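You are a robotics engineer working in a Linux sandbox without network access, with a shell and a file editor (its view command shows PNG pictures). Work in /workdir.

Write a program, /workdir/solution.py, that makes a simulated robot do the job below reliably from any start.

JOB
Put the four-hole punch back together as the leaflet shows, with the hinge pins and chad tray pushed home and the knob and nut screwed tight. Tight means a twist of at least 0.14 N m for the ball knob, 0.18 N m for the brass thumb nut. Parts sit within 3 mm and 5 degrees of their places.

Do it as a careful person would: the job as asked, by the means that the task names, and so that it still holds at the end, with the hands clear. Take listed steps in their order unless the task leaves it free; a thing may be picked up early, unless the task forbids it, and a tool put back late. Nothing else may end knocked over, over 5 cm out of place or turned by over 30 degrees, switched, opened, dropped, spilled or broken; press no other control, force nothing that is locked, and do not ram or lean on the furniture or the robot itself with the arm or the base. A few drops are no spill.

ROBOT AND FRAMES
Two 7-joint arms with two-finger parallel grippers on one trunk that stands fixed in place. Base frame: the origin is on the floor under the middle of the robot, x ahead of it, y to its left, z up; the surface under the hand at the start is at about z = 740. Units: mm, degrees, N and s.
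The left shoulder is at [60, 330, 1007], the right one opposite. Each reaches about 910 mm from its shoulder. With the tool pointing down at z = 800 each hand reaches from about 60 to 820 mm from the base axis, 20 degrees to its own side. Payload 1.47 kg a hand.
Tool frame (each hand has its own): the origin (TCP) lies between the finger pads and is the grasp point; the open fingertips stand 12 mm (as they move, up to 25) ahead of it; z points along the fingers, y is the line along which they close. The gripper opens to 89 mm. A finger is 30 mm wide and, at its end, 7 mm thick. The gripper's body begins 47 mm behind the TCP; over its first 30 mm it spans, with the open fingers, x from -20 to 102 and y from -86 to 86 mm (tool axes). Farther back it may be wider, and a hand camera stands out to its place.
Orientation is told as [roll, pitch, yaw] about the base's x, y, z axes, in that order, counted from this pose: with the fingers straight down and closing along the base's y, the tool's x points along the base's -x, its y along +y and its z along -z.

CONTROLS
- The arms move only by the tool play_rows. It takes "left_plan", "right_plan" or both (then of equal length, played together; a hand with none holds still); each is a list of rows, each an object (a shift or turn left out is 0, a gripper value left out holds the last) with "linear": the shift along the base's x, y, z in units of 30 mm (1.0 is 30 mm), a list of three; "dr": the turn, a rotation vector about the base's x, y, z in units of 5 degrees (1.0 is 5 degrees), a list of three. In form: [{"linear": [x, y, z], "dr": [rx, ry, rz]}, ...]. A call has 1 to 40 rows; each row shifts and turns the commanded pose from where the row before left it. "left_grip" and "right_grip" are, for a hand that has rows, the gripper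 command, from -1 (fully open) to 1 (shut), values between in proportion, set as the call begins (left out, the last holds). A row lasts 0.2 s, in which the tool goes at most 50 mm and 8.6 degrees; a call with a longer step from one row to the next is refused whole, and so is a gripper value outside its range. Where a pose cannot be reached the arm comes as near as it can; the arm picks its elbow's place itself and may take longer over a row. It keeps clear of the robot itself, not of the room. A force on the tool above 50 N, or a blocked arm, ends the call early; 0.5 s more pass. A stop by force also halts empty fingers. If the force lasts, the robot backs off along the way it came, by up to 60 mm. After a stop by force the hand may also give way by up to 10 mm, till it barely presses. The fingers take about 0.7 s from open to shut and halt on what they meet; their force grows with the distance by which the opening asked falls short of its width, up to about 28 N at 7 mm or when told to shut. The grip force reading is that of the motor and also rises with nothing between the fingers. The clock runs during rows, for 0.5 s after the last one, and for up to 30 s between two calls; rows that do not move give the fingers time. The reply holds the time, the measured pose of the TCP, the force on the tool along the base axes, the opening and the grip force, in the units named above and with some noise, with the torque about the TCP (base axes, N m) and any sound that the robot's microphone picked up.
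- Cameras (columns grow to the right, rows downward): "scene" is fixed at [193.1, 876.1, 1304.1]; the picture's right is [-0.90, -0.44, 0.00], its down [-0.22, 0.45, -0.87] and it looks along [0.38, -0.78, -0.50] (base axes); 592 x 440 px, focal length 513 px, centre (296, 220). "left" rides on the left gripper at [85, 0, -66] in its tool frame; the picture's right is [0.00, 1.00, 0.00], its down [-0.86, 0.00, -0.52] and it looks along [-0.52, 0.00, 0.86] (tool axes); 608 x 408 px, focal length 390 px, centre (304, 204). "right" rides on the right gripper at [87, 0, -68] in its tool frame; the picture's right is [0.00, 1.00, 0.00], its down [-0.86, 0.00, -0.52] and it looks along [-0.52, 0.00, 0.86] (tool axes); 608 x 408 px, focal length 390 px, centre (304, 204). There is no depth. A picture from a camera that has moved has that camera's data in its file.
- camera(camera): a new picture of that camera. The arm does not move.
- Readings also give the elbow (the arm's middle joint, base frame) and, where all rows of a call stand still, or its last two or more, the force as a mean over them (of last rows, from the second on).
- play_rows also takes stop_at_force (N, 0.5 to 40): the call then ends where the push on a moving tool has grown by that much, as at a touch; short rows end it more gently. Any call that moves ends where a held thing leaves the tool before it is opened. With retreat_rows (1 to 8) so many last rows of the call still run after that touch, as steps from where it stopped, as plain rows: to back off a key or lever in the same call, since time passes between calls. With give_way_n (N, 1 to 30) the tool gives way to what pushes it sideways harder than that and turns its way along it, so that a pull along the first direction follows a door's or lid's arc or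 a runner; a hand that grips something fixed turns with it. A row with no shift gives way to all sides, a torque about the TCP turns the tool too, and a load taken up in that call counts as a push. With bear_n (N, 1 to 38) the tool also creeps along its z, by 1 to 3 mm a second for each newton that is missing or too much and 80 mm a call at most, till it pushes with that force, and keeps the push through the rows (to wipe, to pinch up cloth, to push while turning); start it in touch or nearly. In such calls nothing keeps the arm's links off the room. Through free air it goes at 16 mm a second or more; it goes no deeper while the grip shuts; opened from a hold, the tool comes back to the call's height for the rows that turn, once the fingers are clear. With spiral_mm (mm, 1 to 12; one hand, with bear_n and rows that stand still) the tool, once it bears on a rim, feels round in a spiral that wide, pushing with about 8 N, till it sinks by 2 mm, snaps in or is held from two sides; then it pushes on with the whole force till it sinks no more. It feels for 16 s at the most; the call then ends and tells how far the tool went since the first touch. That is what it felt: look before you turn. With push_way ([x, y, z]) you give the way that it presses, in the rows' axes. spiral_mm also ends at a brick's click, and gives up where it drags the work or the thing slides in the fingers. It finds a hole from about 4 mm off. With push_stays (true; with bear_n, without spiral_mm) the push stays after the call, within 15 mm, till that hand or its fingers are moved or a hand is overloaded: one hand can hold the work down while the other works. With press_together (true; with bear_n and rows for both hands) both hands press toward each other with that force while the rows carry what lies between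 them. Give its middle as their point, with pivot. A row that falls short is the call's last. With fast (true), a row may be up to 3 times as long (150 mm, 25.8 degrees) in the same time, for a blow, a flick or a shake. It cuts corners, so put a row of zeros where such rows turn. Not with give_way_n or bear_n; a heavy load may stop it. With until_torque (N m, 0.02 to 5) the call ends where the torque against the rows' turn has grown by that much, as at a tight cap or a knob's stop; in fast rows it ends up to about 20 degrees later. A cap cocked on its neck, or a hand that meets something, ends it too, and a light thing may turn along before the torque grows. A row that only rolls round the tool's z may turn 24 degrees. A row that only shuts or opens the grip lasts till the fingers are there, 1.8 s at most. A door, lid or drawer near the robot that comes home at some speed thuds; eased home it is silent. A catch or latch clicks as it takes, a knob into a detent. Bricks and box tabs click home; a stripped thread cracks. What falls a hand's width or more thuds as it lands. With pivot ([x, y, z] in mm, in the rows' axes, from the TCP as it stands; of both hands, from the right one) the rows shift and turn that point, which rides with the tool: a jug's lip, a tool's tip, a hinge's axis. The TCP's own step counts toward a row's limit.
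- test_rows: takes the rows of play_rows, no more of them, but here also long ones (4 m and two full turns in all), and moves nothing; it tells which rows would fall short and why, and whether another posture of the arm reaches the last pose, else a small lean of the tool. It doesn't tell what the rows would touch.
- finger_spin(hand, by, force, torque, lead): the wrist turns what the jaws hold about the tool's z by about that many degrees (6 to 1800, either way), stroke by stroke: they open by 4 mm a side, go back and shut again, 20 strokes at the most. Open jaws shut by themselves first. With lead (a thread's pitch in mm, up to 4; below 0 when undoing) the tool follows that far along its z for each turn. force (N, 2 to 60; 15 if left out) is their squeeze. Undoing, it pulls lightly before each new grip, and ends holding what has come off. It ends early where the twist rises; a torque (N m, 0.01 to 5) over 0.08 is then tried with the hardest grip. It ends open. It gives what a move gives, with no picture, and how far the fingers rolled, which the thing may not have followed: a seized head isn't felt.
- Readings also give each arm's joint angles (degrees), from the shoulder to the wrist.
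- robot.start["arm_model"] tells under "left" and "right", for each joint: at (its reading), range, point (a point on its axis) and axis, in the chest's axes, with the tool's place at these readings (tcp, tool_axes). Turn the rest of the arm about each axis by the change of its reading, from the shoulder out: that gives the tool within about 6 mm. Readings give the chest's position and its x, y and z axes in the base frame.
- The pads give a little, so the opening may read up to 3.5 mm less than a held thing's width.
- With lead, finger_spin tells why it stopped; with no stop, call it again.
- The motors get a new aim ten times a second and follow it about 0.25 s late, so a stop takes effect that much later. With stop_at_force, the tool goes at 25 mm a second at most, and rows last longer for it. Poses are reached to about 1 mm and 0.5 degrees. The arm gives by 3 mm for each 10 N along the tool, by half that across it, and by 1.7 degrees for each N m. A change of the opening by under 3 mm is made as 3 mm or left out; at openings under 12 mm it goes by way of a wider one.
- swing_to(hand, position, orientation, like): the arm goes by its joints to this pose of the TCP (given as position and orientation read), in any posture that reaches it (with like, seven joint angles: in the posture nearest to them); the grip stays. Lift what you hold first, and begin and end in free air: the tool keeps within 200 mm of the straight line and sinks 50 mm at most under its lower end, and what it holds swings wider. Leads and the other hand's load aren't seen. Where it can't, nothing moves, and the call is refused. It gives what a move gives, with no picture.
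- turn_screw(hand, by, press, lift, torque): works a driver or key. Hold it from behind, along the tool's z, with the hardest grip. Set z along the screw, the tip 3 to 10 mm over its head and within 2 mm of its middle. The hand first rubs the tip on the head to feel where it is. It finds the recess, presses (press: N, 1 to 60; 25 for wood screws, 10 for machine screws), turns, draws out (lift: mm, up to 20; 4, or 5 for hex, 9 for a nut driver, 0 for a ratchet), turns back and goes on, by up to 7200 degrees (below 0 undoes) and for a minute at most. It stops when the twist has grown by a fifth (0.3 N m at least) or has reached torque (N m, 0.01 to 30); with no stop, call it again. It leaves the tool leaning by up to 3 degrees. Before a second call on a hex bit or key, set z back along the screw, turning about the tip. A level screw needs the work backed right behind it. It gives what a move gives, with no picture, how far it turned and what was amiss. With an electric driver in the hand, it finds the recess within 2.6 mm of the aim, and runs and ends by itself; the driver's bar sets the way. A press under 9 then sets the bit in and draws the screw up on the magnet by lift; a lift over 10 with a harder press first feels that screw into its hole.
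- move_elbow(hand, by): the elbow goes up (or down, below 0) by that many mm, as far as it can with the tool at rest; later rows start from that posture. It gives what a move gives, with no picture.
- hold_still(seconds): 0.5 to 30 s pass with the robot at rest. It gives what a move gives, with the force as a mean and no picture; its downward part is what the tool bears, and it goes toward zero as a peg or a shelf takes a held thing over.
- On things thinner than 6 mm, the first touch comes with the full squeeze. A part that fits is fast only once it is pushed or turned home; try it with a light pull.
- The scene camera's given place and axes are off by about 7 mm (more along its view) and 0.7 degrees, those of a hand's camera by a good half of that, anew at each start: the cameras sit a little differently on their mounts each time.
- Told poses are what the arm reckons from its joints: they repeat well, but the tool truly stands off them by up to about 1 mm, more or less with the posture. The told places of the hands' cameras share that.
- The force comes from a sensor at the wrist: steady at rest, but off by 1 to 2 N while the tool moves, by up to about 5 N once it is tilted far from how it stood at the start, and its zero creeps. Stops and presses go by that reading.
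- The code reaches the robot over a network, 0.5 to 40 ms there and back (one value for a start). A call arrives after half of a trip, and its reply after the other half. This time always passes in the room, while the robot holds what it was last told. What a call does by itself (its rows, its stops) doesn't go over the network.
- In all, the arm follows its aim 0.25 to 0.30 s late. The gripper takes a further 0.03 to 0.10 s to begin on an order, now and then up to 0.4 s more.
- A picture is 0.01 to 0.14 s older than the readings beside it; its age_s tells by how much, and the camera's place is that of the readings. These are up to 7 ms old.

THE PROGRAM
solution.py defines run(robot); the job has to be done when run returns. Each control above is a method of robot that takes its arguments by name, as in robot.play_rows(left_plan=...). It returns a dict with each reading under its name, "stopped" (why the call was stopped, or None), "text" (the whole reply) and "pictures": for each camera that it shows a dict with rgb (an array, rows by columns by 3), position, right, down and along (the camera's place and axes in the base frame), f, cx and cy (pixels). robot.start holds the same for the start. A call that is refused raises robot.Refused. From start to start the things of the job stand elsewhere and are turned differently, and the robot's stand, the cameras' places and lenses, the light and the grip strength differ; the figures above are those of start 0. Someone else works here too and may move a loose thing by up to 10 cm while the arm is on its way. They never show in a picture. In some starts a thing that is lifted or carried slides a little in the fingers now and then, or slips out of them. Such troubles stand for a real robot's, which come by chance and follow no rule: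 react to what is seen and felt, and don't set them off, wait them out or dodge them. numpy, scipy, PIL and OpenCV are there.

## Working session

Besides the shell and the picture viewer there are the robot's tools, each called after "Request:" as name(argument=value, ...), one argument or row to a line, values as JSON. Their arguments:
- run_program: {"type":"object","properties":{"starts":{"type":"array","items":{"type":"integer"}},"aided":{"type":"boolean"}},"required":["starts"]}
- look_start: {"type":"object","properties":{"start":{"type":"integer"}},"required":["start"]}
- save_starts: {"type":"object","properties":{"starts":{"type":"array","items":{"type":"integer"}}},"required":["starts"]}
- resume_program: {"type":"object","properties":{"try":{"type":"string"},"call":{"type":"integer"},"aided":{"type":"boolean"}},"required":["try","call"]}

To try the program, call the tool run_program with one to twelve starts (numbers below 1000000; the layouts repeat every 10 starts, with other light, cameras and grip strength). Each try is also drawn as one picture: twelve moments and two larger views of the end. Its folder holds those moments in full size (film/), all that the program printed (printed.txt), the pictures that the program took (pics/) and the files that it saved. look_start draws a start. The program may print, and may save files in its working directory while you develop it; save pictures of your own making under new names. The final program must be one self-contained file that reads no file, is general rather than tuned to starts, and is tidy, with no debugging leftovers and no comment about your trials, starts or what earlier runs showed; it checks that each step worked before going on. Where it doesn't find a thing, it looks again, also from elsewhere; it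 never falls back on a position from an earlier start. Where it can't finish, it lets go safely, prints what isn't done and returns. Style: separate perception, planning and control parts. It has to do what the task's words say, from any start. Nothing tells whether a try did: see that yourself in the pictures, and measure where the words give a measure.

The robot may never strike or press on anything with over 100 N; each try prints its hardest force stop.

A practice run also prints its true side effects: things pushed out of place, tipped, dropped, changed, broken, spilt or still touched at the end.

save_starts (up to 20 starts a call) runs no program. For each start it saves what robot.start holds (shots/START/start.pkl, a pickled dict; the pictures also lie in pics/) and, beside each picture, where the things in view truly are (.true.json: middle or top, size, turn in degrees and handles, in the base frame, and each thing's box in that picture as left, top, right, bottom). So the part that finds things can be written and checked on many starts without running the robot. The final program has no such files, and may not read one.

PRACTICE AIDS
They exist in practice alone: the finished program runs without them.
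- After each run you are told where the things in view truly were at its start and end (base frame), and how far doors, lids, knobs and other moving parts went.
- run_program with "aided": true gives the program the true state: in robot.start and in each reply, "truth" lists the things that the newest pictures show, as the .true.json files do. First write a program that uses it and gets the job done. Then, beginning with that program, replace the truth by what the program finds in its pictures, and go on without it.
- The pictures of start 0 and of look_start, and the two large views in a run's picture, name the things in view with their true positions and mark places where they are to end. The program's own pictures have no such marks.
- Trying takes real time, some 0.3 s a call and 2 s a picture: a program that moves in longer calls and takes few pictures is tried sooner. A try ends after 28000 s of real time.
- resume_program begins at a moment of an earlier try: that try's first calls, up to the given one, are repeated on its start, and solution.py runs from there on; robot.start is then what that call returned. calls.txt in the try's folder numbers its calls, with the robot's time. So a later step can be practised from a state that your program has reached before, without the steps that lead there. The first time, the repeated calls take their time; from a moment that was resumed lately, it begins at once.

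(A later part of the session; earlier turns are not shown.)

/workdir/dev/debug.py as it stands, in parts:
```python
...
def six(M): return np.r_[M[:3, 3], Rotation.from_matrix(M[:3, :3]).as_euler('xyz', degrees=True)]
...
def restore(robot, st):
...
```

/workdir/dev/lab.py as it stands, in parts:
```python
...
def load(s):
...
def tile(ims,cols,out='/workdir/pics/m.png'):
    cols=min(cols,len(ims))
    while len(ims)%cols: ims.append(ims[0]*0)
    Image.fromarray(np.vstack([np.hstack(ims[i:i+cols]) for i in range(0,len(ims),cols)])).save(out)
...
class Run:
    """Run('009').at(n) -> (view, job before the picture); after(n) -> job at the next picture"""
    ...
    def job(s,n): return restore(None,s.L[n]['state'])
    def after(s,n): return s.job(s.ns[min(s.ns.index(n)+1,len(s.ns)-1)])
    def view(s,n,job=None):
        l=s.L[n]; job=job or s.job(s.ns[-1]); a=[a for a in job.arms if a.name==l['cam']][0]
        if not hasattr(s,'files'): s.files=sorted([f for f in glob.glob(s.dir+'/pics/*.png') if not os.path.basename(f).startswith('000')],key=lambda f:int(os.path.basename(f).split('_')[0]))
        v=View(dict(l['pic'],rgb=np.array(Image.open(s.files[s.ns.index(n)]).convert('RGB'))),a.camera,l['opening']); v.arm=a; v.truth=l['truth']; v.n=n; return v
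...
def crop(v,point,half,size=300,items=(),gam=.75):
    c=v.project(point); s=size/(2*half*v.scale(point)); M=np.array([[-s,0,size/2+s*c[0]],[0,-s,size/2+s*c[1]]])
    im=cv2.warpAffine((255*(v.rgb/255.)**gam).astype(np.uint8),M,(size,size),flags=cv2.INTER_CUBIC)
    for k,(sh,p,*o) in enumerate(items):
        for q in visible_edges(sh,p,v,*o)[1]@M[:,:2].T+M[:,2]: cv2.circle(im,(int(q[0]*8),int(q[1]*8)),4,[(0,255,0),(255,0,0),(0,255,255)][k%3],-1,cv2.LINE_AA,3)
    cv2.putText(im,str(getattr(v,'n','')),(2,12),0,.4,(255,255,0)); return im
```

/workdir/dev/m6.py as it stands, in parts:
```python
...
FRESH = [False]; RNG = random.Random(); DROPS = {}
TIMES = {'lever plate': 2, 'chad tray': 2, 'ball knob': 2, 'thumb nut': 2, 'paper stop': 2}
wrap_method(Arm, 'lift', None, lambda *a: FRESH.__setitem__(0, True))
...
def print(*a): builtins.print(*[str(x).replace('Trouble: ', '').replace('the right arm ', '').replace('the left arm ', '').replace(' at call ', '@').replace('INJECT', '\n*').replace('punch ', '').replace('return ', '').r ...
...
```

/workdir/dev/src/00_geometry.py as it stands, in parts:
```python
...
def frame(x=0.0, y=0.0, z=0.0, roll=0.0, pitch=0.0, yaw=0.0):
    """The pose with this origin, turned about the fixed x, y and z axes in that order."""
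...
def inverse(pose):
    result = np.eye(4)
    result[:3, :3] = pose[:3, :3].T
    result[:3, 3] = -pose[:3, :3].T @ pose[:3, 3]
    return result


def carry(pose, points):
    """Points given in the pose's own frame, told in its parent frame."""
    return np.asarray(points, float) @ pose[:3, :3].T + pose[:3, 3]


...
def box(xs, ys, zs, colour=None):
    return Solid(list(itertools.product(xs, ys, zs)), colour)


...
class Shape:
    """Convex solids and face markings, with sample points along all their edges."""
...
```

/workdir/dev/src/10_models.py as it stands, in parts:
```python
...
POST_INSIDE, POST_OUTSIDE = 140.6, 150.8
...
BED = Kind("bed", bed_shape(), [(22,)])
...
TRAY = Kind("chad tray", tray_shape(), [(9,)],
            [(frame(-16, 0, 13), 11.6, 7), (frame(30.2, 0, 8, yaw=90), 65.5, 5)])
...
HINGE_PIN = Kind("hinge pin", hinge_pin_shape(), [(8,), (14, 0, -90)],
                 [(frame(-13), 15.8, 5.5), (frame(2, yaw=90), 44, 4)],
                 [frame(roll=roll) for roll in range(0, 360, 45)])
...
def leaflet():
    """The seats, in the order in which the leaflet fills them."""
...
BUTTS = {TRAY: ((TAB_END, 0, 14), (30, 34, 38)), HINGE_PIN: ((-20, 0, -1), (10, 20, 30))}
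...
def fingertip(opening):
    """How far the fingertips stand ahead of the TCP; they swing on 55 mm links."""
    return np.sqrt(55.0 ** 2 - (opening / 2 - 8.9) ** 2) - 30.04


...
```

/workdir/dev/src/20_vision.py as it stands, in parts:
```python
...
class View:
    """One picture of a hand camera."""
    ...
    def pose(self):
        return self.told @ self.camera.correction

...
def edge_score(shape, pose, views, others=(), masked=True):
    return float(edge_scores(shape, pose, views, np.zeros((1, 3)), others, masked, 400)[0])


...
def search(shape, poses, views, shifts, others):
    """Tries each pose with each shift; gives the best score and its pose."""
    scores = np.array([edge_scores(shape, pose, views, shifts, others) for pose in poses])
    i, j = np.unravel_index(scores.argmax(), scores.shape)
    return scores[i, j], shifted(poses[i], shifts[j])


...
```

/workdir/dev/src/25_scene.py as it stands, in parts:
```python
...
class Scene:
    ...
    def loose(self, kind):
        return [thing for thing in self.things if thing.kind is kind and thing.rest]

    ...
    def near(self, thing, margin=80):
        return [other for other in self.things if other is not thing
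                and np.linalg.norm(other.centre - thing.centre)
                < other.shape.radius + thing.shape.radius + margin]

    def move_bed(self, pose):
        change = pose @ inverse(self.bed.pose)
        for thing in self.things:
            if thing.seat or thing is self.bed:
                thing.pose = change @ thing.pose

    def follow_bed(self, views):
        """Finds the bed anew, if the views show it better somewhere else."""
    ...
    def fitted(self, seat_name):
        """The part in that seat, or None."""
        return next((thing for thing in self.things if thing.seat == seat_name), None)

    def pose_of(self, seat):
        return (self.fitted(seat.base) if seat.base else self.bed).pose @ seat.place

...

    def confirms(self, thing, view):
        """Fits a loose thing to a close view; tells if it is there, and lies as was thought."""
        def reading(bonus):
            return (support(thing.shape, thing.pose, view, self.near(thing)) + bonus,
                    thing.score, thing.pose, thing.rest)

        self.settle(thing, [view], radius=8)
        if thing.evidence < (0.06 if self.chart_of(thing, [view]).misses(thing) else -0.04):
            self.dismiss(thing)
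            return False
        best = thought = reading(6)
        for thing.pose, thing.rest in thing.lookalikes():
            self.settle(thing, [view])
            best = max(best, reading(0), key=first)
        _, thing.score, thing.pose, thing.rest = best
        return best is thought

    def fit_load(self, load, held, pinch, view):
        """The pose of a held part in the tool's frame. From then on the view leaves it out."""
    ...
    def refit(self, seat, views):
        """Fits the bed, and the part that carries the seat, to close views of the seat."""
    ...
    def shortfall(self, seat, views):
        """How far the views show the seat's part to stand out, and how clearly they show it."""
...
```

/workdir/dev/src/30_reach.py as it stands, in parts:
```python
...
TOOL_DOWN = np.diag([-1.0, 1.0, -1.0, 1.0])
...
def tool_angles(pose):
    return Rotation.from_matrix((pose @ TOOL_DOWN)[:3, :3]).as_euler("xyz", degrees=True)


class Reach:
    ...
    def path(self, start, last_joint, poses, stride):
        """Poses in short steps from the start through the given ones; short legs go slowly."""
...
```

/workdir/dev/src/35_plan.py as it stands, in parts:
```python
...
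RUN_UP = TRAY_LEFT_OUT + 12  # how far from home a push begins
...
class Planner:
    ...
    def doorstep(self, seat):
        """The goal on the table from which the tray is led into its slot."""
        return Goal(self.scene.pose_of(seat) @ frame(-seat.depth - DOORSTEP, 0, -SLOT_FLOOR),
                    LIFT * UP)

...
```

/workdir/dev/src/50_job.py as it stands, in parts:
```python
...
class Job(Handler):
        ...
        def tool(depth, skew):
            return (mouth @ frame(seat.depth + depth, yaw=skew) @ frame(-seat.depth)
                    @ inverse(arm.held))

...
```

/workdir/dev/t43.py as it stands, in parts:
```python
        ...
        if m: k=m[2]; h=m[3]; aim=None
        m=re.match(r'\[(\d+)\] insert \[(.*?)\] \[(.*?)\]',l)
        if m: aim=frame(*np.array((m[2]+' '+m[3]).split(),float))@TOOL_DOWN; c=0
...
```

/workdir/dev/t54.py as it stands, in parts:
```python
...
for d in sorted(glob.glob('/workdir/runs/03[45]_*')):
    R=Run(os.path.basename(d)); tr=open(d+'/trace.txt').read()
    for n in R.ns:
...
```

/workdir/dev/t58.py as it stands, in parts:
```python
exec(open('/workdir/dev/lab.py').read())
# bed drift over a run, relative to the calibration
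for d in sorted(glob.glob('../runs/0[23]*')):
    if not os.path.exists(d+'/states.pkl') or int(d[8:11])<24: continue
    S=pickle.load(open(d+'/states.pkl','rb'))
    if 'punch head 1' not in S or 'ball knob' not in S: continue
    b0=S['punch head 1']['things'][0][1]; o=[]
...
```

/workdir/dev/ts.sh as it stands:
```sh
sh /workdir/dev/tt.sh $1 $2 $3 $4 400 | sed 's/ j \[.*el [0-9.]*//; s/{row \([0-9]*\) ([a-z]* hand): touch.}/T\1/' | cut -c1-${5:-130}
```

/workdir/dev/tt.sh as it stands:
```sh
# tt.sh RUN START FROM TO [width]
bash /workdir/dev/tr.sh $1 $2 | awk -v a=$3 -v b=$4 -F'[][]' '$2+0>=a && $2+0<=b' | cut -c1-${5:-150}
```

```bash
cd /workdir/dev; cat > t59.py <<'E'
exec(open('/workdir/dev/lab.py').read())
import re
# per insertion: error of the aim (final - aimed, bed frame) with (a) as run, (b) anchor only, (c) refit from anchor
num=lambda s:np.array([float(x) for x in re.findall(r'-?\d+\.?\d*',s)])
out=[]
for d in sorted(glob.glob('../runs/03*')):
    if not os.path.exists(d+'/states.pkl') or int(d[8:11])<31: continue
    S=pickle.load(open(d+'/states.pkl','rb'))
    if 'punch head 1' not in S: continue
    R=Run(d[8:]); b0=S['punch head 1']['things'][0][1]; L=open(d+'/trace.txt').read().split('\n'); seats={s.name:s for s in leaflet()}
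    for i,l in enumerate(L):
        if '=====' in l: name=l.split('===== ')[1]
        if ' confirms ' in l: nconf=int(num(l)[0]); fresh=True
        if '] insert ' in l and fresh and name in seats and name!='chad tray':
            fresh=False; n=int(num(l)[0]); aim=num(l)[1:4]; seat=seats[name]; tries=0; fin=None
            for m in L[i+1:i+60]:
                if 'TROUBLE' in m or ' insert ' in m: fin=None; break
                if "'stop_at_force': 6" in m or "'stop_at_force': 3.5" in m: tries+=1; fin=num(m.split('} ')[1])[:3]
                if '_grip' in m: break
            try:
                j=R.job(n); v=R.view(n,j); o=R.view(R.ns[R.ns.index(nconf)-1],j); a=v.arm; sc=j.scene; sc.fit_load(a.load,a.held,a.grasp.pinch,v)
            except Exception as e: continue
            ran=R.after(n).scene.pose_of(seat)[:3,3]
            sc.move_bed(b0); anchor=sc.pose_of(seat)[:3,3]; sc.refit(seat,[o,v]); new=sc.pose_of(seat)[:3,3]
            B=b0[:3,:3]; out.append((d[8:],name,seat.kind.name,tries,None if fin is None else (fin-aim)@B,(ran-anchor)@B,(new-anchor)@B,a.name,round(tool_angles(v.tool)[2])))
pickle.dump(out,open('/tmp/ins.pkl','wb'))
E
time python t59.py; cat > /tmp/a.py <<'E'
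import pickle,numpy as np
np.set_printoptions(precision=1,suppress=True,linewidth=170)
O=pickle.load(open('/tmp/ins.pkl','rb'))
for k in dict.fromkeys(o[2] for o in O):
    X=[o for o in O if o[2]==k]; G=[o for o in X if o[4] is not None]
    e=np.array([o[4] for o in G]); ra=np.array([o[5] for o in G]); ne=np.array([o[6] for o in G])
    f=lambda x:'%s±%s'%(x.mean(0).round(2).tolist(),x.std(0).round(2).tolist())
    print(k,len(X),'fail',len(X)-len(G),'tries',np.bincount([o[3] for o in G]));print('   ran',f(e),'anchor',f(e+ra),'refit-anchor',f(e+ra-ne))
for o in O:
    if o[2]=='lever plate': print(o[0],o[7][0],o[8],o[3],o[4],o[5],o[6])
E
python /tmp/a.py
```

```text
punch head 163 fail 1 tries [ 0 93 12 33 23  1]
   ran [-0.03, 0.04, -0.01]±[0.41, 0.22, 0.36] anchor [-0.04, 0.13, 0.18]±[0.52, 0.44, 0.3] refit-anchor [-0.03, 0.04, -0.01]±[0.41, 0.22, 0.36]
return spring 141 fail 0 tries [  0 136   1   4]
   ran [0.19, -0.32, 0.02]±[0.35, 0.35, 0.64] anchor [0.29, -0.29, -0.07]±[0.5, 0.6, 0.58] refit-anchor [0.19, -0.32, 0.01]±[0.35, 0.35, 0.64]
punch pin 138 fail 0 tries [  0 135   1   2]
   ran [0.28, -0.24, 0.58]±[0.29, 0.46, 0.5] anchor [0.38, -0.39, 0.56]±[0.4, 0.66, 0.41] refit-anchor [0.28, -0.24, 0.58]±[0.29, 0.47, 0.5]
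lever plate 28 fail 1 tries [ 0 12 10  5]
   ran [0.19, -0.33, 1.22]±[0.36, 0.95, 0.43] anchor [-0.11, 0.21, -0.17]±[0.54, 0.93, 0.36] refit-anchor [0.18, -0.18, 1.21]±[0.36, 1.02, 0.42]
hinge pin 54 fail 1 tries [ 0 44  7  2]
   ran [-0.18, 0.1, 0.3]±[0.38, 0.88, 0.46] anchor [-0.25, -0.02, -0.73]±[0.47, 0.59, 0.38] refit-anchor [-0.17, -0.06, 0.21]±[0.39, 0.6, 0.46]
ball knob 26 fail 0 tries [ 0 15  1 10]
   ran [-0.59, -0.05, -0.72]±[0.42, 0.31, 0.79] anchor [-0.57, 0.11, -2.75]±[0.47, 0.39, 0.32] refit-anchor [-0.57, -0.09, -0.77]±[0.42, 0.35, 0.73]
paper stop 28 fail 2 tries [ 0 16  2  7  1]
   ran [0.18, -0.21, 0.55]±[0.53, 0.3, 0.38] anchor [0.11, -0.07, 0.38]±[0.6, 0.45, 0.27] refit-anchor [0.18, -0.21, 0.54]±[0.53, 0.3, 0.38]
thumb nut 26 fail 0 tries [ 0 24  0  2]
   ran [0.16, -0.11, -0.22]±[0.37, 0.24, 0.73] anchor [-0.06, -0.15, -0.02]±[0.42, 0.41, 0.3] refit-anchor [0.16, -0.11, -0.23]±[0.36, 0.24, 0.73]
031_start90 l 89 2 [ 0.1 -0.8  0.6] [-0.6  1.6 -1.1] [-0.6  1.7 -1.1]
031_start91 r -91 2 [0.3 0.9 1.2] [-0.8 -2.  -1. ] [-0.8 -2.2 -1.1]
031_start93 l 89 3 [ 0.6 -1.4  1.5] [-0.1  1.7 -1.5] [-0.   1.6 -1.4]
031_start94 l 89 3 [ 0.6 -2.1  1.8] [ 0.   2.2 -1.7] [ 0.   2.3 -1.7]
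032_start102 r -83 1 [0.5 1.2 1.4] [ 0.2 -1.5 -1.1] [ 0.2 -1.5 -1.1]
032_start105 r -91 1 [-0.   0.7  0.4] [-0.1 -0.5 -0.7] [-0.1 -0.9 -1. ]
032_start108 l 93 1 [ 0.1 -0.4  0.9] [-0.   1.8 -1.2] [ 0.   1.6 -1.1]
032_start109 r -95 1 [0.1 0.6 0.5] [-0.2 -1.4 -0.8] [-0.2 -1.3 -0.8]
033_start110 l 89 1 [-0.1 -0.4  1.1] [-0.3  2.  -1.3] [-0.3  2.  -1.3]
033_start114 l 89 3 [-0.4 -1.8  1.3] [-0.2  1.5 -1.6] [-0.2  1.4 -1.6]
033_start115 l 89 2 [-0.5 -0.3  1. ] [-0.   1.5 -1.1] [-0.   1.5 -1.1]
033_start116 l 94 2 [ 0.3 -0.9  1.5] [-0.6  1.1 -1.5] [-0.6  1.1 -1.5]
033_start118 l 92 6 None [ 0.6  2.3 -1.4] [ 0.6  2.3 -1.3]
033_start118 r -87 2 [ 0.1 -1.5  1.4] [-0.7  1.2 -1.5] [-0.6 -2.  -1.1]
033_start119 r -95 1 [-0.3  0.6  1.9] [-0.5 -0.9 -1.7] [-0.5 -1.3 -1.7]
034_start112 l 96 2 [-0.2 -0.9  0.7] [-0.1  2.  -1.2] [-0.2  2.1 -1.2]
034_start114 l 89 2 [ 0.2 -0.8  1.4] [-0.1  1.9 -1.7] [-0.1  1.9 -1.7]
034_start117 r -91 1 [ 0.4 -0.1  0.9] [-0.3 -1.8 -1.4] [-0.4 -1.9 -1.4]
034_start121 r -91 1 [0.1 0.5 0.8] [-0.7 -1.3 -0.9] [-0.6 -1.2 -0.8]
034_start122 l 97 2 [ 1.  -1.   1.4] [ 0.1  1.6 -1.2] [ 0.1  1.7 -1.3]
034_start123 l 89 1 [ 1.  -0.2  1. ] [ 0.1  0.8 -1.8] [ 0.1  0.8 -1.8]
035_start125 l 89 1 [ 0.2 -0.1  0.8] [-0.3  0.9 -2. ] [-0.3  0.9 -2.1]
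035_start126 l 94 1 [ 0.2 -0.7  1.7] [-0.2  1.9 -1.8] [-0.2  1.9 -1.8]
035_start127 r -91 3 [-0.1  1.8  1.5] [-0.2 -1.9 -2. ] [-0.2 -1.9 -2. ]
035_start128 l 92 3 [ 0.2 -1.4  2.2] [-0.3  2.9 -1.8] [-0.3  2.9 -1.7]
039_start141 r -91 1 [0.3 0.2 1.7] [-0.5 -1.8 -1.5] [-0.4 -1.8 -1.5]
039_start143 l 89 2 [ 0.  -1.2  0.9] [-0.3  2.1 -1.2] [-0.3  2.1 -1.2]
039_start147 r -91 2 [0.2 0.6 1.4] [-1.4 -0.9 -1.1] [-1.4 -0.8 -1. ]
real	3m0.005s
user	3m4.993s
sys	0m1.127s
```

```bash
cd /workdir/dev; cat > t60.py <<'E'
exec(open('/workdir/dev/lab.py').read())
import json
R=Run('039_start143'); S=pickle.load(open(R.dir+'/states.pkl','rb')); b0=S['punch head 1']['things'][0][1]; seats={s.name:s for s in leaflet()}
def pic(n,a,w):
    f=f'../runs/038_start143/pics/{n}_{a.name}'; return View(dict(json.load(open(f+'.json')),rgb=np.array(Image.open(f+'.png').convert('RGB'))),a.camera,w)
for mode in ('chain','anchor'):
  bed=S['lever plate']['things'][0][1]
  for name,n,o,ow,hs in (('lever plate',385,454,28,(469,482,492)),('right hinge pin',415,508,31.6,(524,)),('left hinge pin',442,536,31.6,(552,564,574)),('left hinge pin',442,604,31.6,(623,636,652))):
    j=R.job(n); a=R.view(n,j).arm; sc=j.scene; sc.move_bed(bed); ov=pic(o,a,ow)
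    for h in hs:
        if mode=='anchor': sc.move_bed(b0)
        v=pic(h,a,R.L[n]['opening']); sc.fit_load(a.load,a.held,a.grasp.pinch,v); sc.refit(seats[name],[ov,v]); bed=sc.bed.pose; print(mode,name,h,six(inverse(b0)@bed),round(sc.bed.score,2))
E
python t60.py; for r in 039_start141 039_start143 039_start147 034_start117 033_start119 035_start125 035_start126 035_start127 035_start128; do echo $r; sed -n '/===== chad/,/===== finish/p' ../runs/$r/trace.txt | grep -E "refit|insert|'stop_at_force': 3" | sed 's/.*stop_at_force.*/ ./; s/\[[0-9]*\] //; s/insert \(\[[^]]*\]\).*/\1/' | tr -d '\n' | tr -s ' '; echo; done
```

```text
chain lever plate 469 [-0.52  2.21 -1.69  0.    0.    0.03] 0.65
chain lever plate 482 [-0.52  2.58 -1.96  0.    0.    0.05] 0.62
chain lever plate 492 [-0.66  2.68 -2.    0.    0.   -0.01] 0.63
chain right hinge pin 524 [-0.55 -0.05 -1.35  0.    0.   -0.05] 0.7
chain left hinge pin 552 [ 0.53 -0.6  -0.56  0.    0.    0.14] 0.51
chain left hinge pin 564 [ 0.54 -0.62 -0.72  0.    0.    0.14] 0.51
chain left hinge pin 574 [ 0.54 -0.6  -0.64  0.    0.    0.14] 0.5
chain left hinge pin 623 [ 0.42  0.21 -0.27  0.    0.    0.07] 0.47
chain left hinge pin 636 [ 0.45  0.19 -0.16  0.    0.    0.03] 0.48
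chain left hinge pin 652 [ 0.41  0.2  -0.29  0.    0.    0.02] 0.49
anchor lever plate 469 [-0.5   2.13 -1.65  0.    0.    0.04] 0.65
anchor lever plate 482 [-0.31  1.75 -1.37  0.    0.    0.12] 0.62
anchor lever plate 492 [-0.57  2.2  -1.69  0.    0.    0.02] 0.63
anchor right hinge pin 524 [-0.54 -0.25 -1.19  0.    0.   -0.03] 0.7
anchor left hinge pin 552 [ 0.55 -0.58 -0.51  0.    0.    0.15] 0.51
anchor left hinge pin 564 [ 0.53 -0.61 -0.67  0.    0.    0.12] 0.51
anchor left hinge pin 574 [ 0.53 -0.6  -0.61  0.    0.    0.13] 0.5
anchor left hinge pin 623 [ 0.39  0.2  -0.28  0.    0.    0.06] 0.47
anchor left hinge pin 636 [ 0.35  0.18 -0.36  0.    0.    0.03] 0.46
anchor left hinge pin 652 [ 0.34 -0.04 -0.58  0.    0.    0.02] 0.41
039_start141
refit [ 0.1 0.3 0.04 0. 0. -0.16] 0.65[400.15 -77.26 771.3 ] .[413.15 -77.45 771.37] .[424.14 -72.97 771.31] .
039_start143
refit [ 0.55 -0.62 -0.82 0. 0. 0.05] 0.66[414.53 25.7 778.1 ] .[427.53 25.58 778.1 ] .[438.49 30.1 778.05] .
039_start147
refit [ 0.09 -0.57 -0.52 0. 0. -0.09] 0.63[ 410.3 -155.75 787.2 ] .[ 423.3 -155.85 787.1 ] .[ 434.27 -151.23 787.12] .
034_start117
refit [ 1.2 1.56 -2.54 0. 0. -0.33] 0.62[ 411.21 -153.35 780.5 ] .[ 424.21 -153.79 780.48] .[ 435.21 -149.48 780.53] .
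033_start119
refit [ 1.34 1.42 -1.65 0. 0. 0.01] 0.62[450.46 -86.98 774.1 ] . . . . . . . . . .[463.42 -87.95 775.93] . . . . .refit [ 0.1 -0.2 -0.17 0. 0. -0.02] 0.66[450.38 -87.12 772.6 ] .[463.32 -88.45 772.53] .[474.58 -84.67 772.49] .
035_start125
refit [ 0.6 0.28 0.65 0. 0. -0.1 ] 0.58[379.57 131.23 780.9 ] .[392.57 131.05 780.93] .[403.51 135.63 780.89] .
035_start126
refit [ 0.3 0.04 0.31 0. 0. -0.02] 0.63[409.13 157.02 772. ] .[422.1 157.98 771.95] .[432.59 163.41 771.86] .
035_start127
refit [ 1.02 -0.12 -0.92 0. 0. 0.07] 0.62[ 410.55 -156.46 770. ] .[ 423.55 -156.78 769.92] .[ 434.52 -152.02 769.94] .
035_start128
refit [ 0.89 -0.93 -0.83 0. 0. -0.03] 0.65[462.77 24.84 786.3 ] .[475.76 25.45 786.18] .[486.42 30.55 786.03] .
```

```bash
cd /workdir/dev; cat > t61.py <<'E'
exec(open('t60.py').read().split('for mode')[0])
j=restore(None,S['finish right hinge pin']); sc=j.scene; r,l=j.arms; sc.move_bed(b0); seat=seats['right hinge pin']
ims=[]
for n in (1127,1131,1134,1328,1331):
    v=pic(n,r,0 if n==1127 else 89); print(n,np.round(sc.shortfall(seat,[v]),2),round(edge_score(BED.shape,b0,[v],sc.near(sc.bed)),2))
    if n in (1131,1134,1328): ims.append(crop(v,sc.pose_of(seat)[:3,3],35,300,[(HINGE_PIN.shape,sc.pose_of(seat))]))
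t=sc.fitted('chad tray'); sc.things.remove(t); t.pose=j.planner.doorstep(seats['chad tray']).pose
for w in (20,28):
    sc.move_bed(b0); v=pic(1100,r,w); sc.refit(seats['chad tray'],[v]); print(six(inverse(b0)@sc.bed.pose),sc.bed.score)
ims.append(cv2.resize(v.rgb[::-1,::-1],(300,300)))
j=R.job(442); sc=j.scene; sc.move_bed(b0); lev=sc.fitted('lever plate'); p=sc.pose_of(seats['left hinge pin'])[:3,3]
for n in (536,604,802): ims.append(crop(pic(n,l,32),p,25,300,[(lev.shape,lev.pose,[sc.bed])]))
ims.append(crop(R.view([n for n in R.ns if n>421][0],j),p,25,300,[(lev.shape,lev.pose,[sc.bed])]))
for n in (552,564,574): ims.append(crop(pic(n,l,16),p+[0,25,0],30,300))
ims.append(crop(R.view(442,j),p+[0,25,0],30,300))
tile(ims,4)
E
python t61.py
```

```text
1127 [-1.  0.] 0.52
1131 [0.   0.42] 0.56
1134 [0.5  0.33] 0.52
1328 [0.   0.43] 0.58
1331 [0.   0.33] 0.42
[ 0.24 -0.22 -0.52  0.    0.    0.08] 0.6193765791198925
[ 0.24 -0.23 -0.53  0.    0.    0.07] 0.6539214615049675
```

View /workdir/pics/m.png

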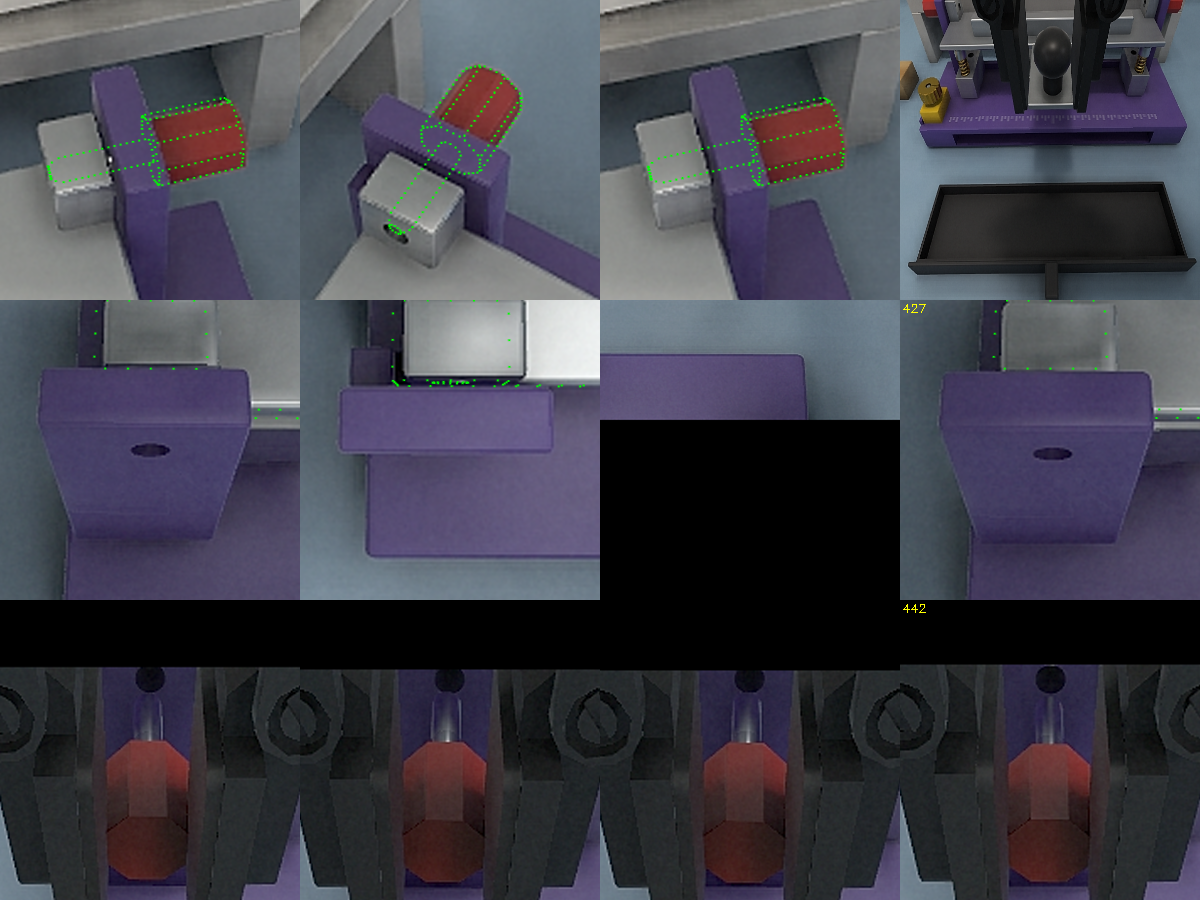

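```bash
cd /workdir/dev; grep refit ../runs/039_start143/trace.txt | tail -5 | cut -c1-60; cat > t62.py <<'E'
exec(open('t60.py').read().split('for mode')[0])
import re
ns=[int(l[1:l.index(']')]) for l in open(R.dir+'/trace.txt') if ' refit ' in l][-5:]
bed=b0@frame(.41,.2,-.29); K={s.kind.name:s for s in leaflet()}
for name,n,o,ow,hs in (('left hinge pin',442,682,31.6,(700,714,730)),('left hinge pin',442,802,31.6,(817,828)),('ball knob',ns[1],857,50,(872,)),('paper stop',ns[2],922,45,(939,)),('thumb nut',ns[3],950,40,(966,))):
    j=R.job(n); a=R.view(n,j).arm; l=j.arms[1]; sc=j.scene; sc.move_bed(bed); ov=pic(o,l,ow)
    for h in hs:
        v=pic(h,l,R.L[n]['opening']); sc.fit_load(a.load,a.held,a.grasp.pinch,v); sc.refit(seats[name],[ov,v]); bed=sc.bed.pose; print(name,h,six(inverse(b0)@bed),round(sc.bed.score,2))
j=R.job(ns[4]); sc=j.scene; sc.move_bed(bed); sc.refit(seats['chad tray'],[pic(1100,j.arms[0],28)]); print(six(inverse(b0)@sc.bed.pose),sc.bed.score)
E
python t62.py
```

```text
[442] refit [0.34 0.32 0.19 0.   0.   0.17] 0.55
[484] refit [ 0.29  0.3   0.77  0.    0.   -0.15] 0.77
[553] refit [-0.72  0.18  0.59  0.    0.    0.05] 0.73
[583] refit [ 0.12  0.1  -0.25  0.    0.   -0.03] 0.66
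[688] refit [ 0.55 -0.62 -0.82  0.    0.    0.05] 0.66
left hinge pin 700 [ 0.37 -0.26 -0.47  0.    0.    0.12] 0.56
left hinge pin 714 [ 0.35 -0.28 -0.66  0.    0.    0.12] 0.53
left hinge pin 730 [ 0.32 -0.29 -0.77  0.    0.    0.1 ] 0.53
left hinge pin 817 [0.02 0.63 0.07 0.   0.   0.21] 0.58
left hinge pin 828 [ 0.01  0.67 -0.16  0.    0.    0.24] 0.58
ball knob 872 [ 0.52 -0.07 -0.14  0.    0.   -0.05] 0.78
paper stop 939 [-0.15  0.42 -0.1   0.    0.   -0.04] 0.68
thumb nut 966 [-0.14  0.62  0.5   0.    0.    0.01] 0.67Traceback (most recent call last):
  File "/workdir/dev/t62.py", line 9, in <module>
    j=R.job(ns[4]); sc=j.scene; sc.move_bed(bed); sc.refit(seats['chad tray'],[pic(1100,j.arms[0],28)]); print(six(inverse(b0)@sc.bed.pose),sc.bed.score)
  File "<string>", line 71, in job
KeyError: 688
```

```bash
cd /workdir/dev; cat > t62.py <<'E'
exec(open('t60.py').read().split('for mode')[0])
j2=restore(None,S['finish right hinge pin']); r=j2.arms[0]; V=[pic(n,r,89) for n in (1131,1134,1160,1163,1328,1331)]
j=R.job([n for n in R.ns if n<688][-1]); sc=j.scene; sc.things.remove(sc.loose(TRAY)[0]); rng=np.random.default_rng(0); v=pic(1100,j.arms[0],28)
for k in range(8):
    sc.move_bed(b0@frame(*np.array([-.14,.62,.5])+(k>0)*rng.normal(0,.6,3))); s0=six(inverse(b0)@sc.bed.pose)[:3]; sc.refit(seats['chad tray'],[v]); j2.scene.move_bed(sc.bed.pose)
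    print(s0,six(inverse(b0)@sc.bed.pose)[[0,1,2,5]],round(sc.bed.score,2),[np.round(j2.scene.shortfall(seats['right hinge pin'],[w]),2).tolist() for w in V])
E
python t62.py; sed -n '1060,1085p' ../runs/038_start143/calls.txt | tr '\n' ';'; for r in 039_start141 039_start143 039_start147 035_start125 035_start126; do sed -n '/===== finish right/,$p' ../runs/$r/trace.txt | grep -E "shortfall|14.0" | sed 's/ j \[.*//' | cut -c1-170; done
```

```text
[-0.14  0.62  0.5 ] [ 0.25 -0.24 -0.54  0.08] 0.65 [[0.0, 0.43], [0.5, 0.34], [0.0, 0.42], [0.0, 0.33], [0.0, 0.43], [0.5, 0.33]]
[-0.08  0.3   0.72] [ 0.25 -0.24 -0.54  0.08] 0.65 [[0.0, 0.43], [0.5, 0.34], [0.0, 0.42], [0.0, 0.33], [0.0, 0.43], [0.5, 0.33]]
[0.64 1.19 0.08] [ 0.26 -0.23 -0.55  0.07] 0.65 [[0.0, 0.43], [0.5, 0.34], [0.0, 0.42], [0.0, 0.33], [0.0, 0.43], [0.5, 0.33]]
[-0.9   0.25  0.52] [ 0.25 -0.24 -0.54  0.08] 0.65 [[0.0, 0.43], [0.5, 0.34], [0.0, 0.42], [0.0, 0.33], [0.0, 0.43], [0.5, 0.33]]
[-1.54  0.49 -0.25] [ 0.25 -0.24 -0.55  0.08] 0.65 [[0.0, 0.43], [0.5, 0.34], [0.0, 0.42], [0.0, 0.33], [0.0, 0.43], [0.5, 0.33]]
[-0.58  0.29  0.31] [ 0.32 -0.24 -0.59  0.08] 0.65 [[0.5, 0.42], [0.5, 0.33], [0.5, 0.42], [0.0, 0.32], [0.5, 0.42], [0.5, 0.31]]
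[0.11 1.25 0.42] [ 0.63 -0.23 -0.85  0.08] 0.61 [[0.0, 0.38], [-0.51, 0.29], [0.0, 0.37], [0.0, 0.29], [-0.51, 0.37], [-0.51, 0.28]]
[0.68 0.22 0.71] [ 2.52 -0.26 -2.42  0.09] 0.45 [[15.42, 0.11], [17.62, 0.06], [15.42, 0.1], [-0.55, 0.06], [15.42, 0.1], [16.52, 0.05]]
1060 1875.2 s play_rows;1061 1877.3 s play_rows;1062 1878.3 s play_rows;1063 1884.3 s play_rows;1064 1885.9 s play_rows;1065 1885.9 s camera;1066 1886.2 s test_rows;1067 1894.0 s play_rows;1068 1895.4 s play_rows;1069 1895.4 s camera;1070 1895.7 s test_rows;1071 1897.9 s play_rows;1072 1897.9 s camera;1073 1898.2 s test_rows;1074 1901.2 s play_rows;1075 1901.3 s test_rows;1076 1905.4 s play_rows;1077 1906.8 s play_rows;1078 1906.8 s camera;1079 1907.1 s test_rows;1080 1909.2 s play_rows;1081 1909.3 s camera;1082 1909.5 s test_rows;1083 1912.5 s play_rows;1084 1912.5 s camera;1085 1914.8 s play_rows;[708] 1165.5 play_r r 37 {'stop_at_force': 14.0} [572.3, -266.5, 848.3] [0.0, 9.4, -91.8] F [-1.2, -0.9, 0.2] M [-0.08, -0.15, -0.03] w 0.0 21.6
[716] 1181.9 play_r l 37 {'stop_at_force': 14.0} [582.7, 113.7, 846.8] [0.4, 9.7, 88.6] F [0.0, 2.1, -0.3] M [-0.07, 0.07, -0.01] w 0.0 21.6
[709] 1243.2 play_r r 36 {'stop_at_force': 14.0} [588.6, -169.0, 843.6] [0.0, -29.5, 89.0] F [-0.5, -1.9, -0.1] M [0.1, 0.02, 0.04] w 0.0 21.7
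[717] 1262.8 play_r l 37 {'stop_at_force': 14.0} [596.1, 217.3, 851.5] [0.0, 9.1, 89.1] F [0.1, 1.3, 0.7] M [0.04, 0.06, -0.01] w 0.0 22.6
[727] 1280.7 play_r r 37 {'stop_at_force': 14.0} [582.0, -344.2, 862.3] [0.2, 9.6, -91.3] F [-0.2, -2.3, 0.0] M [0.01, 0.09, 0.02] w 0.0 17.1
[736] 1298.8 play_r l 37 {'stop_at_force': 14.0} [593.9, 34.9, 861.1] [0.1, 9.4, 89.3] F [-1.7, 0.1, -0.2] M [0.09, -0.2, 0.06] w 0.0 18.9
[709] 1241.0 play_r r 37 {'stop_at_force': 14.0} [555.8, -62.2, 847.8] [-0.1, -29.7, 88.9] F [-0.6, -1.2, 0.4] M [-0.03, 0.01, -0.01] w 0.0 22.1
[718] 1261.5 play_r l 37 {'stop_at_force': 14.0} [559.0, 322.3, 856.8] [-0.3, 9.6, 89.3] F [-0.1, 1.9, 0.4] M [0.0, -0.04, 0.03] w 0.0 22.2
[762] 1281.0 play_r r 37 {'stop_at_force': 14.0} [601.0, -20.4, 839.5] [0.3, -29.7, 93.8] F [-1.2, -2.8, -0.1] M [0.09, -0.07, -0.03] w 0.0 22.2
[770] 1301.4 play_r l 37 {'stop_at_force': 14.0} [569.3, 364.2, 848.9] [0.0, 9.6, 94.5] F [-1.6, 2.4, 0.1] M [-0.09, -0.15, 0.01] w 0.0 21.9
```

```bash
cd /workdir/dev; cat > t63.py <<'E'
exec(open('t60.py').read().split('for mode')[0])
O=pickle.load(open('/tmp/ins.pkl','rb'))
def measure(sc,v,side):
    post=Shape([box((26.3,59.4),(side*POST_INSIDE,side*POST_OUTSIDE),(80,104.5),'purple')],step=1); ear=Shape([box((-9.4,9.4),(side*126.7,side*139.6),(4.4,22.6),'grey'),box((-49.8,9.5),(side*100,side*139.6),(0,4.4),'grey')],step=1)
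    sh=np.outer(np.arange(-4,4,.1),sc.bed.pose[:3,0]); lev=sc.pose_of(seats['lever plate'])
    a=search(post,[sc.bed.pose],[v],sh,())[1]; b=search(ear,[lev],[v],sh,[sc.bed])[1]
    return round((inverse(lev)@b)[0,3]-(inverse(sc.bed.pose)@a)[0,3],1)
j=R.job(442); j.scene.move_bed(b0); print('038', measure(j.scene,pic(508,j.arms[0],32),-1),[measure(j.scene,pic(n,j.arms[1],32),1) for n in (536,604,682,828,836)])
for run in dict.fromkeys(o[0] for o in O if o[2]=='hinge pin'):
    R=Run(run); S=pickle.load(open(R.dir+'/states.pkl','rb')); o=[]
    for name,side in (('right hinge pin',-1),('left hinge pin',1)):
        if name in S:
            ns=[n for n in R.ns if n>S[name]['n']]
            v,j=R.at(ns[0]); j.scene.move_bed(S['punch head 1']['things'][0][1]); o+=[float(measure(j.scene,v,side)),[x[3] for x in O if x[0]==run and x[1]==name]]
    print(run[:3],run[9:],*o,end=' | ')
E
python t63.py; python -c "
import pickle
print([o[:4] for o in pickle.load(open('/tmp/ins.pkl','rb')) if o[4] is None])"
```

```text
038 0.4 [np.float64(-1.5), np.float64(-1.6), np.float64(-2.1), np.float64(-1.1), np.float64(-0.6)]
031 90 0.2 [1] -0.4 [1] | 031 91 0.2 [1] -0.0 [1] | 031 93 0.3 [1] -0.6 [2] | 031 94 0.5 [1] -0.5 [1] | 032 102 0.1 [1] -2.1 [1] | 032 105 0.2 [1] -1.1 [1] | 032 108 0.3 [1] -0.7 [1] | 032 109 -0.1 [1] -0.0 [3] | 033 110 0.4 [1] -0.7 [1] | 033 114 0.4 [1] 0.3 [2] | 033 115 0.3 [1] -0.7 [1] | 033 116 0.5 [1] -0.8 [1] | 033 118 0.3 [1] -0.8 [1] | 033 119 0.3 [1] -0.6 [1] | 034 112 0.0 [1] -0.6 [1] | 034 114 0.3 [1] 0.2 [1] | 034 117 0.5 [1] -0.1 [1] | 034 121 -0.1 [1] -1.5 [1] | 034 122 0.0 [1] -0.9 [3] | 034 123 0.3 [1] -0.1 [2] | 035 125 0.3 [2] -1.0 [1] | 035 126 0.5 [1] -0.7 [2] | 035 127 0.3 [1] -0.7 [1] | 035 128 0.5 [1] -0.8 [1] | 039 141 -0.1 [1] -0.8 [2] | 039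 143 0.5 [1] -0.9 [1] | 039 147 0.1 [2] -0.0 [3] | [('032_start108', 'paper stop', 'paper stop', 3), ('033_start118', 'lever plate', 'lever plate', 6), ('034_start112', 'paper stop', 'paper stop', 5), ('034_start122', 'left hinge pin', 'hinge pin', 3), ('036_start133', 'punch head 3', 'punch head', 3)]
```

```bash
cd /workdir/dev; cat > t64.py <<'E'
exec(open('t60.py').read().split('for mode')[0])
import re
num=lambda s:np.array([float(x) for x in re.findall(r'-?\d+\.?\d*',s)])
res={}
for d in sorted(glob.glob('../runs/03*')):
    if not os.path.exists(d+'/states.pkl'): continue
    S=pickle.load(open(d+'/states.pkl','rb'))
    if 'punch head 1' not in S: continue
    b0=S['punch head 1']['things'][0][1]; name=''
    for l in open(d+'/trace.txt'):
        if '=====' in l: name=l.split('===== ')[1].strip()
        if name.startswith('finish') and "force': 14" in l:
            seat=seats[name[7:]]; x=num(l.split('} ')[1]); tool=frame(*x[:6])@TOOL_DOWN; way=b0[:3,:3]@seat.way
            tip=carry(tool,[(-16,0,fingertip(0)),(16,0,fingertip(0))]); p=carry(b0@seat.place,BUTTS[seat.kind][0])
            res.setdefault(seat.name,[]).append('%.1f(%d)'%(((p-tip)@way).min(),round(x[4],-1)))
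for k,v in res.items(): print(k,*v)
E
python t64.py
```

```text
chad tray -0.3(-30) -0.2(-30) 0.1(-30) 0.2(-30) 0.1(-30) 0.5(-30) 0.5(-30) -0.0(-30) 0.8(-30) 0.0(-30) 0.2(-30) 0.1(-30) -1.1(-30) 0.1(-30) 0.5(-30) -0.9(-30) 0.3(-30) 0.1(-30) 0.4(-30) 0.1(-30) 0.2(-30) 0.4(-30) -0.2(-30) -0.1(-30) 0.6(-30) 0.6(-30)
right hinge pin -0.9(-30) -0.5(-30) -0.3(10) 0.2(-30) -0.8(10) -0.4(-30) -0.9(10)
left hinge pin -1.9(10) -0.9(10) -0.6(10) -0.2(10) -0.0(10) -0.3(10) -1.0(10)
```

```bash
cd /workdir/dev; cat > t62.py <<'E'
exec(open('t60.py').read().split('for mode')[0])
for lab,h,ns in (('left hinge pin',1,(593,596,599)),('left hinge pin',1,(751,754,757)),('left hinge pin',0,(788,792,795)),('chad tray',0,(1073,1076,1079)),('finish right hinge pin',1,(1141,1144,1147)),('finish right hinge pin',1,(1308,1311,1314))):
    j=restore(None,S[lab]); sc=j.scene; sc.move_bed(b0); V=[pic(n,j.arms[h],89) for n in ns]; sc.follow_bed(V); print(ns,round(sc.bed.score,2),six(inverse(b0)@sc.bed.pose))
j=restore(None,S['finish right hinge pin']); r=j.arms[0]
for n in (1127,1156,1183,1323):
    t=pic(n,r,0).tool; print(n,tool_angles(t),carry(inverse(b0)@t,[(-16,0,fingertip(0)),(16,0,fingertip(0))]).ravel())
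print(carry(seats['right hinge pin'].place,BUTTS[HINGE_PIN][0])-[0,RUN_UP,0])
E
python t62.py; cd ../runs/038_start143/pics;  python ../../../dev/mont.py 1063_left.png 1083_right.png 1092_right.png 1100_right.png 1127_right.png 1156_right.png -c 3 -r -s 0.6 -g 0.75
```

```text
(593, 596, 599) 0.7 [0. 0. 0. 0. 0. 0.]
(751, 754, 757) 0.69 [0. 0. 0. 0. 0. 0.]
(788, 792, 795) 0.65 [0. 0. 0. 0. 0. 0.]
(1073, 1076, 1079) 0.59 [-0. -0.  0.  0.  0. -0.]
(1141, 1144, 1147) 0.64 [0. 0. 0. 0. 0. 0.]
(1308, 1311, 1314) 0.64 [0. 0. 0. 0. 0. 0.]
1127 [ 0.12 -9.97 88.99] [  39.66 -212.59   93.65   39.66 -244.11   88.1 ]
1156 [ -0.19  10.   -90.98] [  38.74 -244.46   89.6    38.72 -212.94   95.16]
1183 [  0.24  29.93 -90.61] [  38.35 -240.4    78.65   38.15 -212.67   94.62]
1323 [  0.02 -29.78  89.02] [  38.46 -212.7    92.78   38.48 -240.47   76.89]
[  42.  -218.8   93.4]
```

View /workdir/pics/m.png

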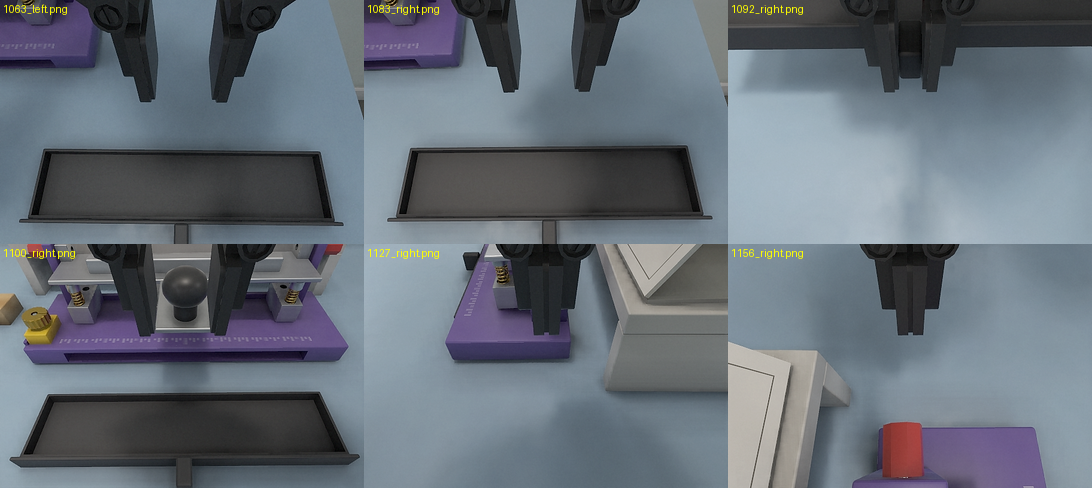

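```bash
cd /workdir/dev; sh ts.sh 039 143 704 720 170 | grep -v "^\[[0-9]*\] =" ; cat ../runs/03[89]_start143/pics/000_right.json; echo; sed -n '1092,1125p' ../runs/038_start143/calls.txt | sed 's/ s / /;s/_rows//' | tr '\n' ';'; echo;  sed -n '680,712p' ../runs/039_start143/calls.txt | sed 's/ s / /;s/_rows//' | tr '\n' ';'
```

```text
[704] 1222.7 r 1 {g: 0.55} [402.1,31.9,768.8] [0.1,-33.7,-0.8] F [-0.4,-0.1,-0.1] w 19.9 0.0 
[706] 1232.7 r 40 [577.8,-201.1,939.8] [0.2,-30.2,104.9] F [-0.2,0.3,0.1] w 19.9 0.0 
[707] 1235.5 r 11 [589.0,-216.3,843.6] [-0.1,-30.2,89.0] F [-0.3,0.1,0.0] w 19.9 0.1 
[708] 1236.5 r 1 {g: 1.0} [589.0,-216.3,843.6] [-0.1,-30.2,89.0] F [-0.1,0.2,0.0] w 0.0 22.3 
[709] 1243.2 r 36 {14.0} [588.6,-169.0,843.6] [0.0,-29.5,89.0] F [-0.5,-1.9,-0.1] w 0.0 21.7 T31
[710] 1245.0 r 6 [587.9,-216.8,843.5] [0.0,-29.5,89.0] F [0.0,0.0,0.1] w 0.0 22.6 
[711] 1245.8 l 1 {g: 0.55} [330.1,481.0,1049.6] [0.0,-0.3,60.1] F [0.5,-0.1,0.4] w 19.9 0.1 
[713] 1251.9 r 27 [331.0,-478.9,1048.3] [0.1,0.2,-59.8] F [0.1,0.1,0.0] w 0.0 23.1 
[715] 1254.9 l 12 [596.0,267.2,851.6] [0.0,9.6,89.2] F [0.5,-0.4,0.4] w 19.9 0.0 
[716] 1255.9 l 1 {g: 1.0} [596.0,267.1,851.6] [0.0,9.6,89.2] F [0.4,-0.3,0.6] w 0.0 21.5 
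[717] 1262.8 l 37 {14.0} [596.1,217.3,851.5] [0.0,9.1,89.1] F [0.1,1.3,0.7] w 0.0 22.6 T32
[718] 1264.6 l 6 [597.1,265.7,851.5] [0.1,9.8,89.1] F [0.3,-0.1,0.7] w 0.0 22.0 
[720] 1267.2 l 10 [330.1,479.8,1050.5] [0.0,0.0,60.2] F [0.3,0.3,0.6] w 0.0 21.6 
{"position": [361.8, -115.4, 1099.9], "right": [0.0025, 1.0, -0.0025], "down": [0.8553, -0.0008, 0.5182], "along": [0.5182, -0.0034, -0.8553], "f": 389.9, "cx": 304.0, "cy": 204.0, "age_s": 0.104}{"position": [361.8, -115.4, 1099.9], "right": [0.0025, 1.0, -0.0025], "down": [0.8553, -0.0008, 0.5182], "along": [0.5182, -0.0034, -0.8553], "f": 389.9, "cx": 304.0, "cy": 204.0, "age_s": 0.104}
1092 1930.4 play;1093 1930.4 camera;1094 1930.7 test;1095 1933.7 play;1096 1935.0 play;1097 1935.1 camera;1098 1935.3 test;1099 1937.5 play;1100 1937.5 camera;1101 1937.8 test;1102 1941.0 play;1103 1941.0 test;1104 1944.4 play;1105 1944.4 camera;1106 1944.7 test;1107 1946.8 play;1108 1946.9 camera;1109 1947.1 test;1110 1950.1 play;1111 1950.1 camera;1112 1952.4 play;1113 1952.5 test;1114 1956.7 play;1115 1956.7 test;1116 1959.9 play;1117 1960.9 play;1118 1967.2 play;1119 1968.7 play;1120 1968.8 camera;1121 1969.1 test;1122 1972.2 play;1123 1973.6 play;1124 1973.6 camera;1125 1973.9 test;
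680 1181.5 test;681 1184.8 play;682 1185.0 test;683 1188.7 play;684 1188.8 camera;685 1189.0 test;686 1191.4 play;687 1193.3 play;688 1194.5 play;689 1195.5 play;690 1196.9 play;691 1199.4 play;692 1200.4 play;693 1202.8 play;694 1203.8 play;695 1205.9 play;696 1206.9 play;697 1208.3 play;698 1209.2 play;699 1209.3 test;700 1212.2 play;701 1213.2 play;702 1219.7 play;703 1221.4 play;704 1222.7 play;705 1224.2 test;706 1232.7 play;707 1235.5 play;708 1236.5 play;709 1243.2 play;710 1245.0 play;711 1245.8 play;712 1245.9 test;
```

```bash
cd /workdir/dev; cat > t62.py <<'E'
exec(open('t60.py').read().split('for mode')[0])
j=restore(None,S['finish right hinge pin']); r=j.arms[0]; print(six(b0),six(j.scene.bed.pose))
t=frame(589.0,-216.3,843.6,-0.1,-30.2,89.0)@TOOL_DOWN; print(carry(inverse(b0)@t,[(-16,0,fingertip(0))]))
print(pic(1323,r,0).tool[:3,3])
j=R.job(684); sc=j.scene; sc.things.remove(sc.loose(TRAY)[0]); v=pic(1100,j.arms[0],28); print(six(v.tool@TOOL_DOWN), six(R.view(684,j).tool@TOOL_DOWN))
for n in (872,877,918,939,944,966,971,1059): t=pic(n,j.arms[1],0).tool; print(n,six(inverse(b0)@t@TOOL_DOWN))
for n in R.ns:
    if 480<n<680 and n in (484,553,583) : print(n,six(inverse(b0)@R.view(n,j).tool@TOOL_DOWN))
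E
python t62.py
```

```text
[549.11  27.97 738.07   0.     0.    -1.01] [549.48  28.01 737.45   0.     0.    -0.98]
[[  44.24 -217.5    92.64]]
[ 583.36 -211.3   843.93]
[414.23  32.55 891.67  -0.02  -9.95  -0.88] [412.12  33.05 890.57  -0.07  -9.95  -1.26]
872 [-65.71   0.96 151.01   0.1   -0.08 -14.86]
877 [-66.59  -0.28 169.42   0.28  -0.94 -14.89]
918 [-66.17   0.85 153.86  -0.28   0.09  68.93]
939 [-35.4  160.76  92.23   0.15   0.03   0.09]
944 [-34.97 160.78  97.17   0.11   0.01   0.06]
966 [-24.34 160.63  91.35  -0.06  -0.18 -15.25]
971 [-24.74 159.89 116.42  -0.04  -0.15 -15.23]
1059 [-25.92 160.21  99.73  -0.1   -0.16 131.64]
484 [-66.39   0.75 148.86  -0.04   0.08 -14.98]
553 [-35.98 160.61  93.25   0.01  -0.24   0.11]
583 [-26.01 161.91  91.51  -0.08  -0.14 -15.03]
```

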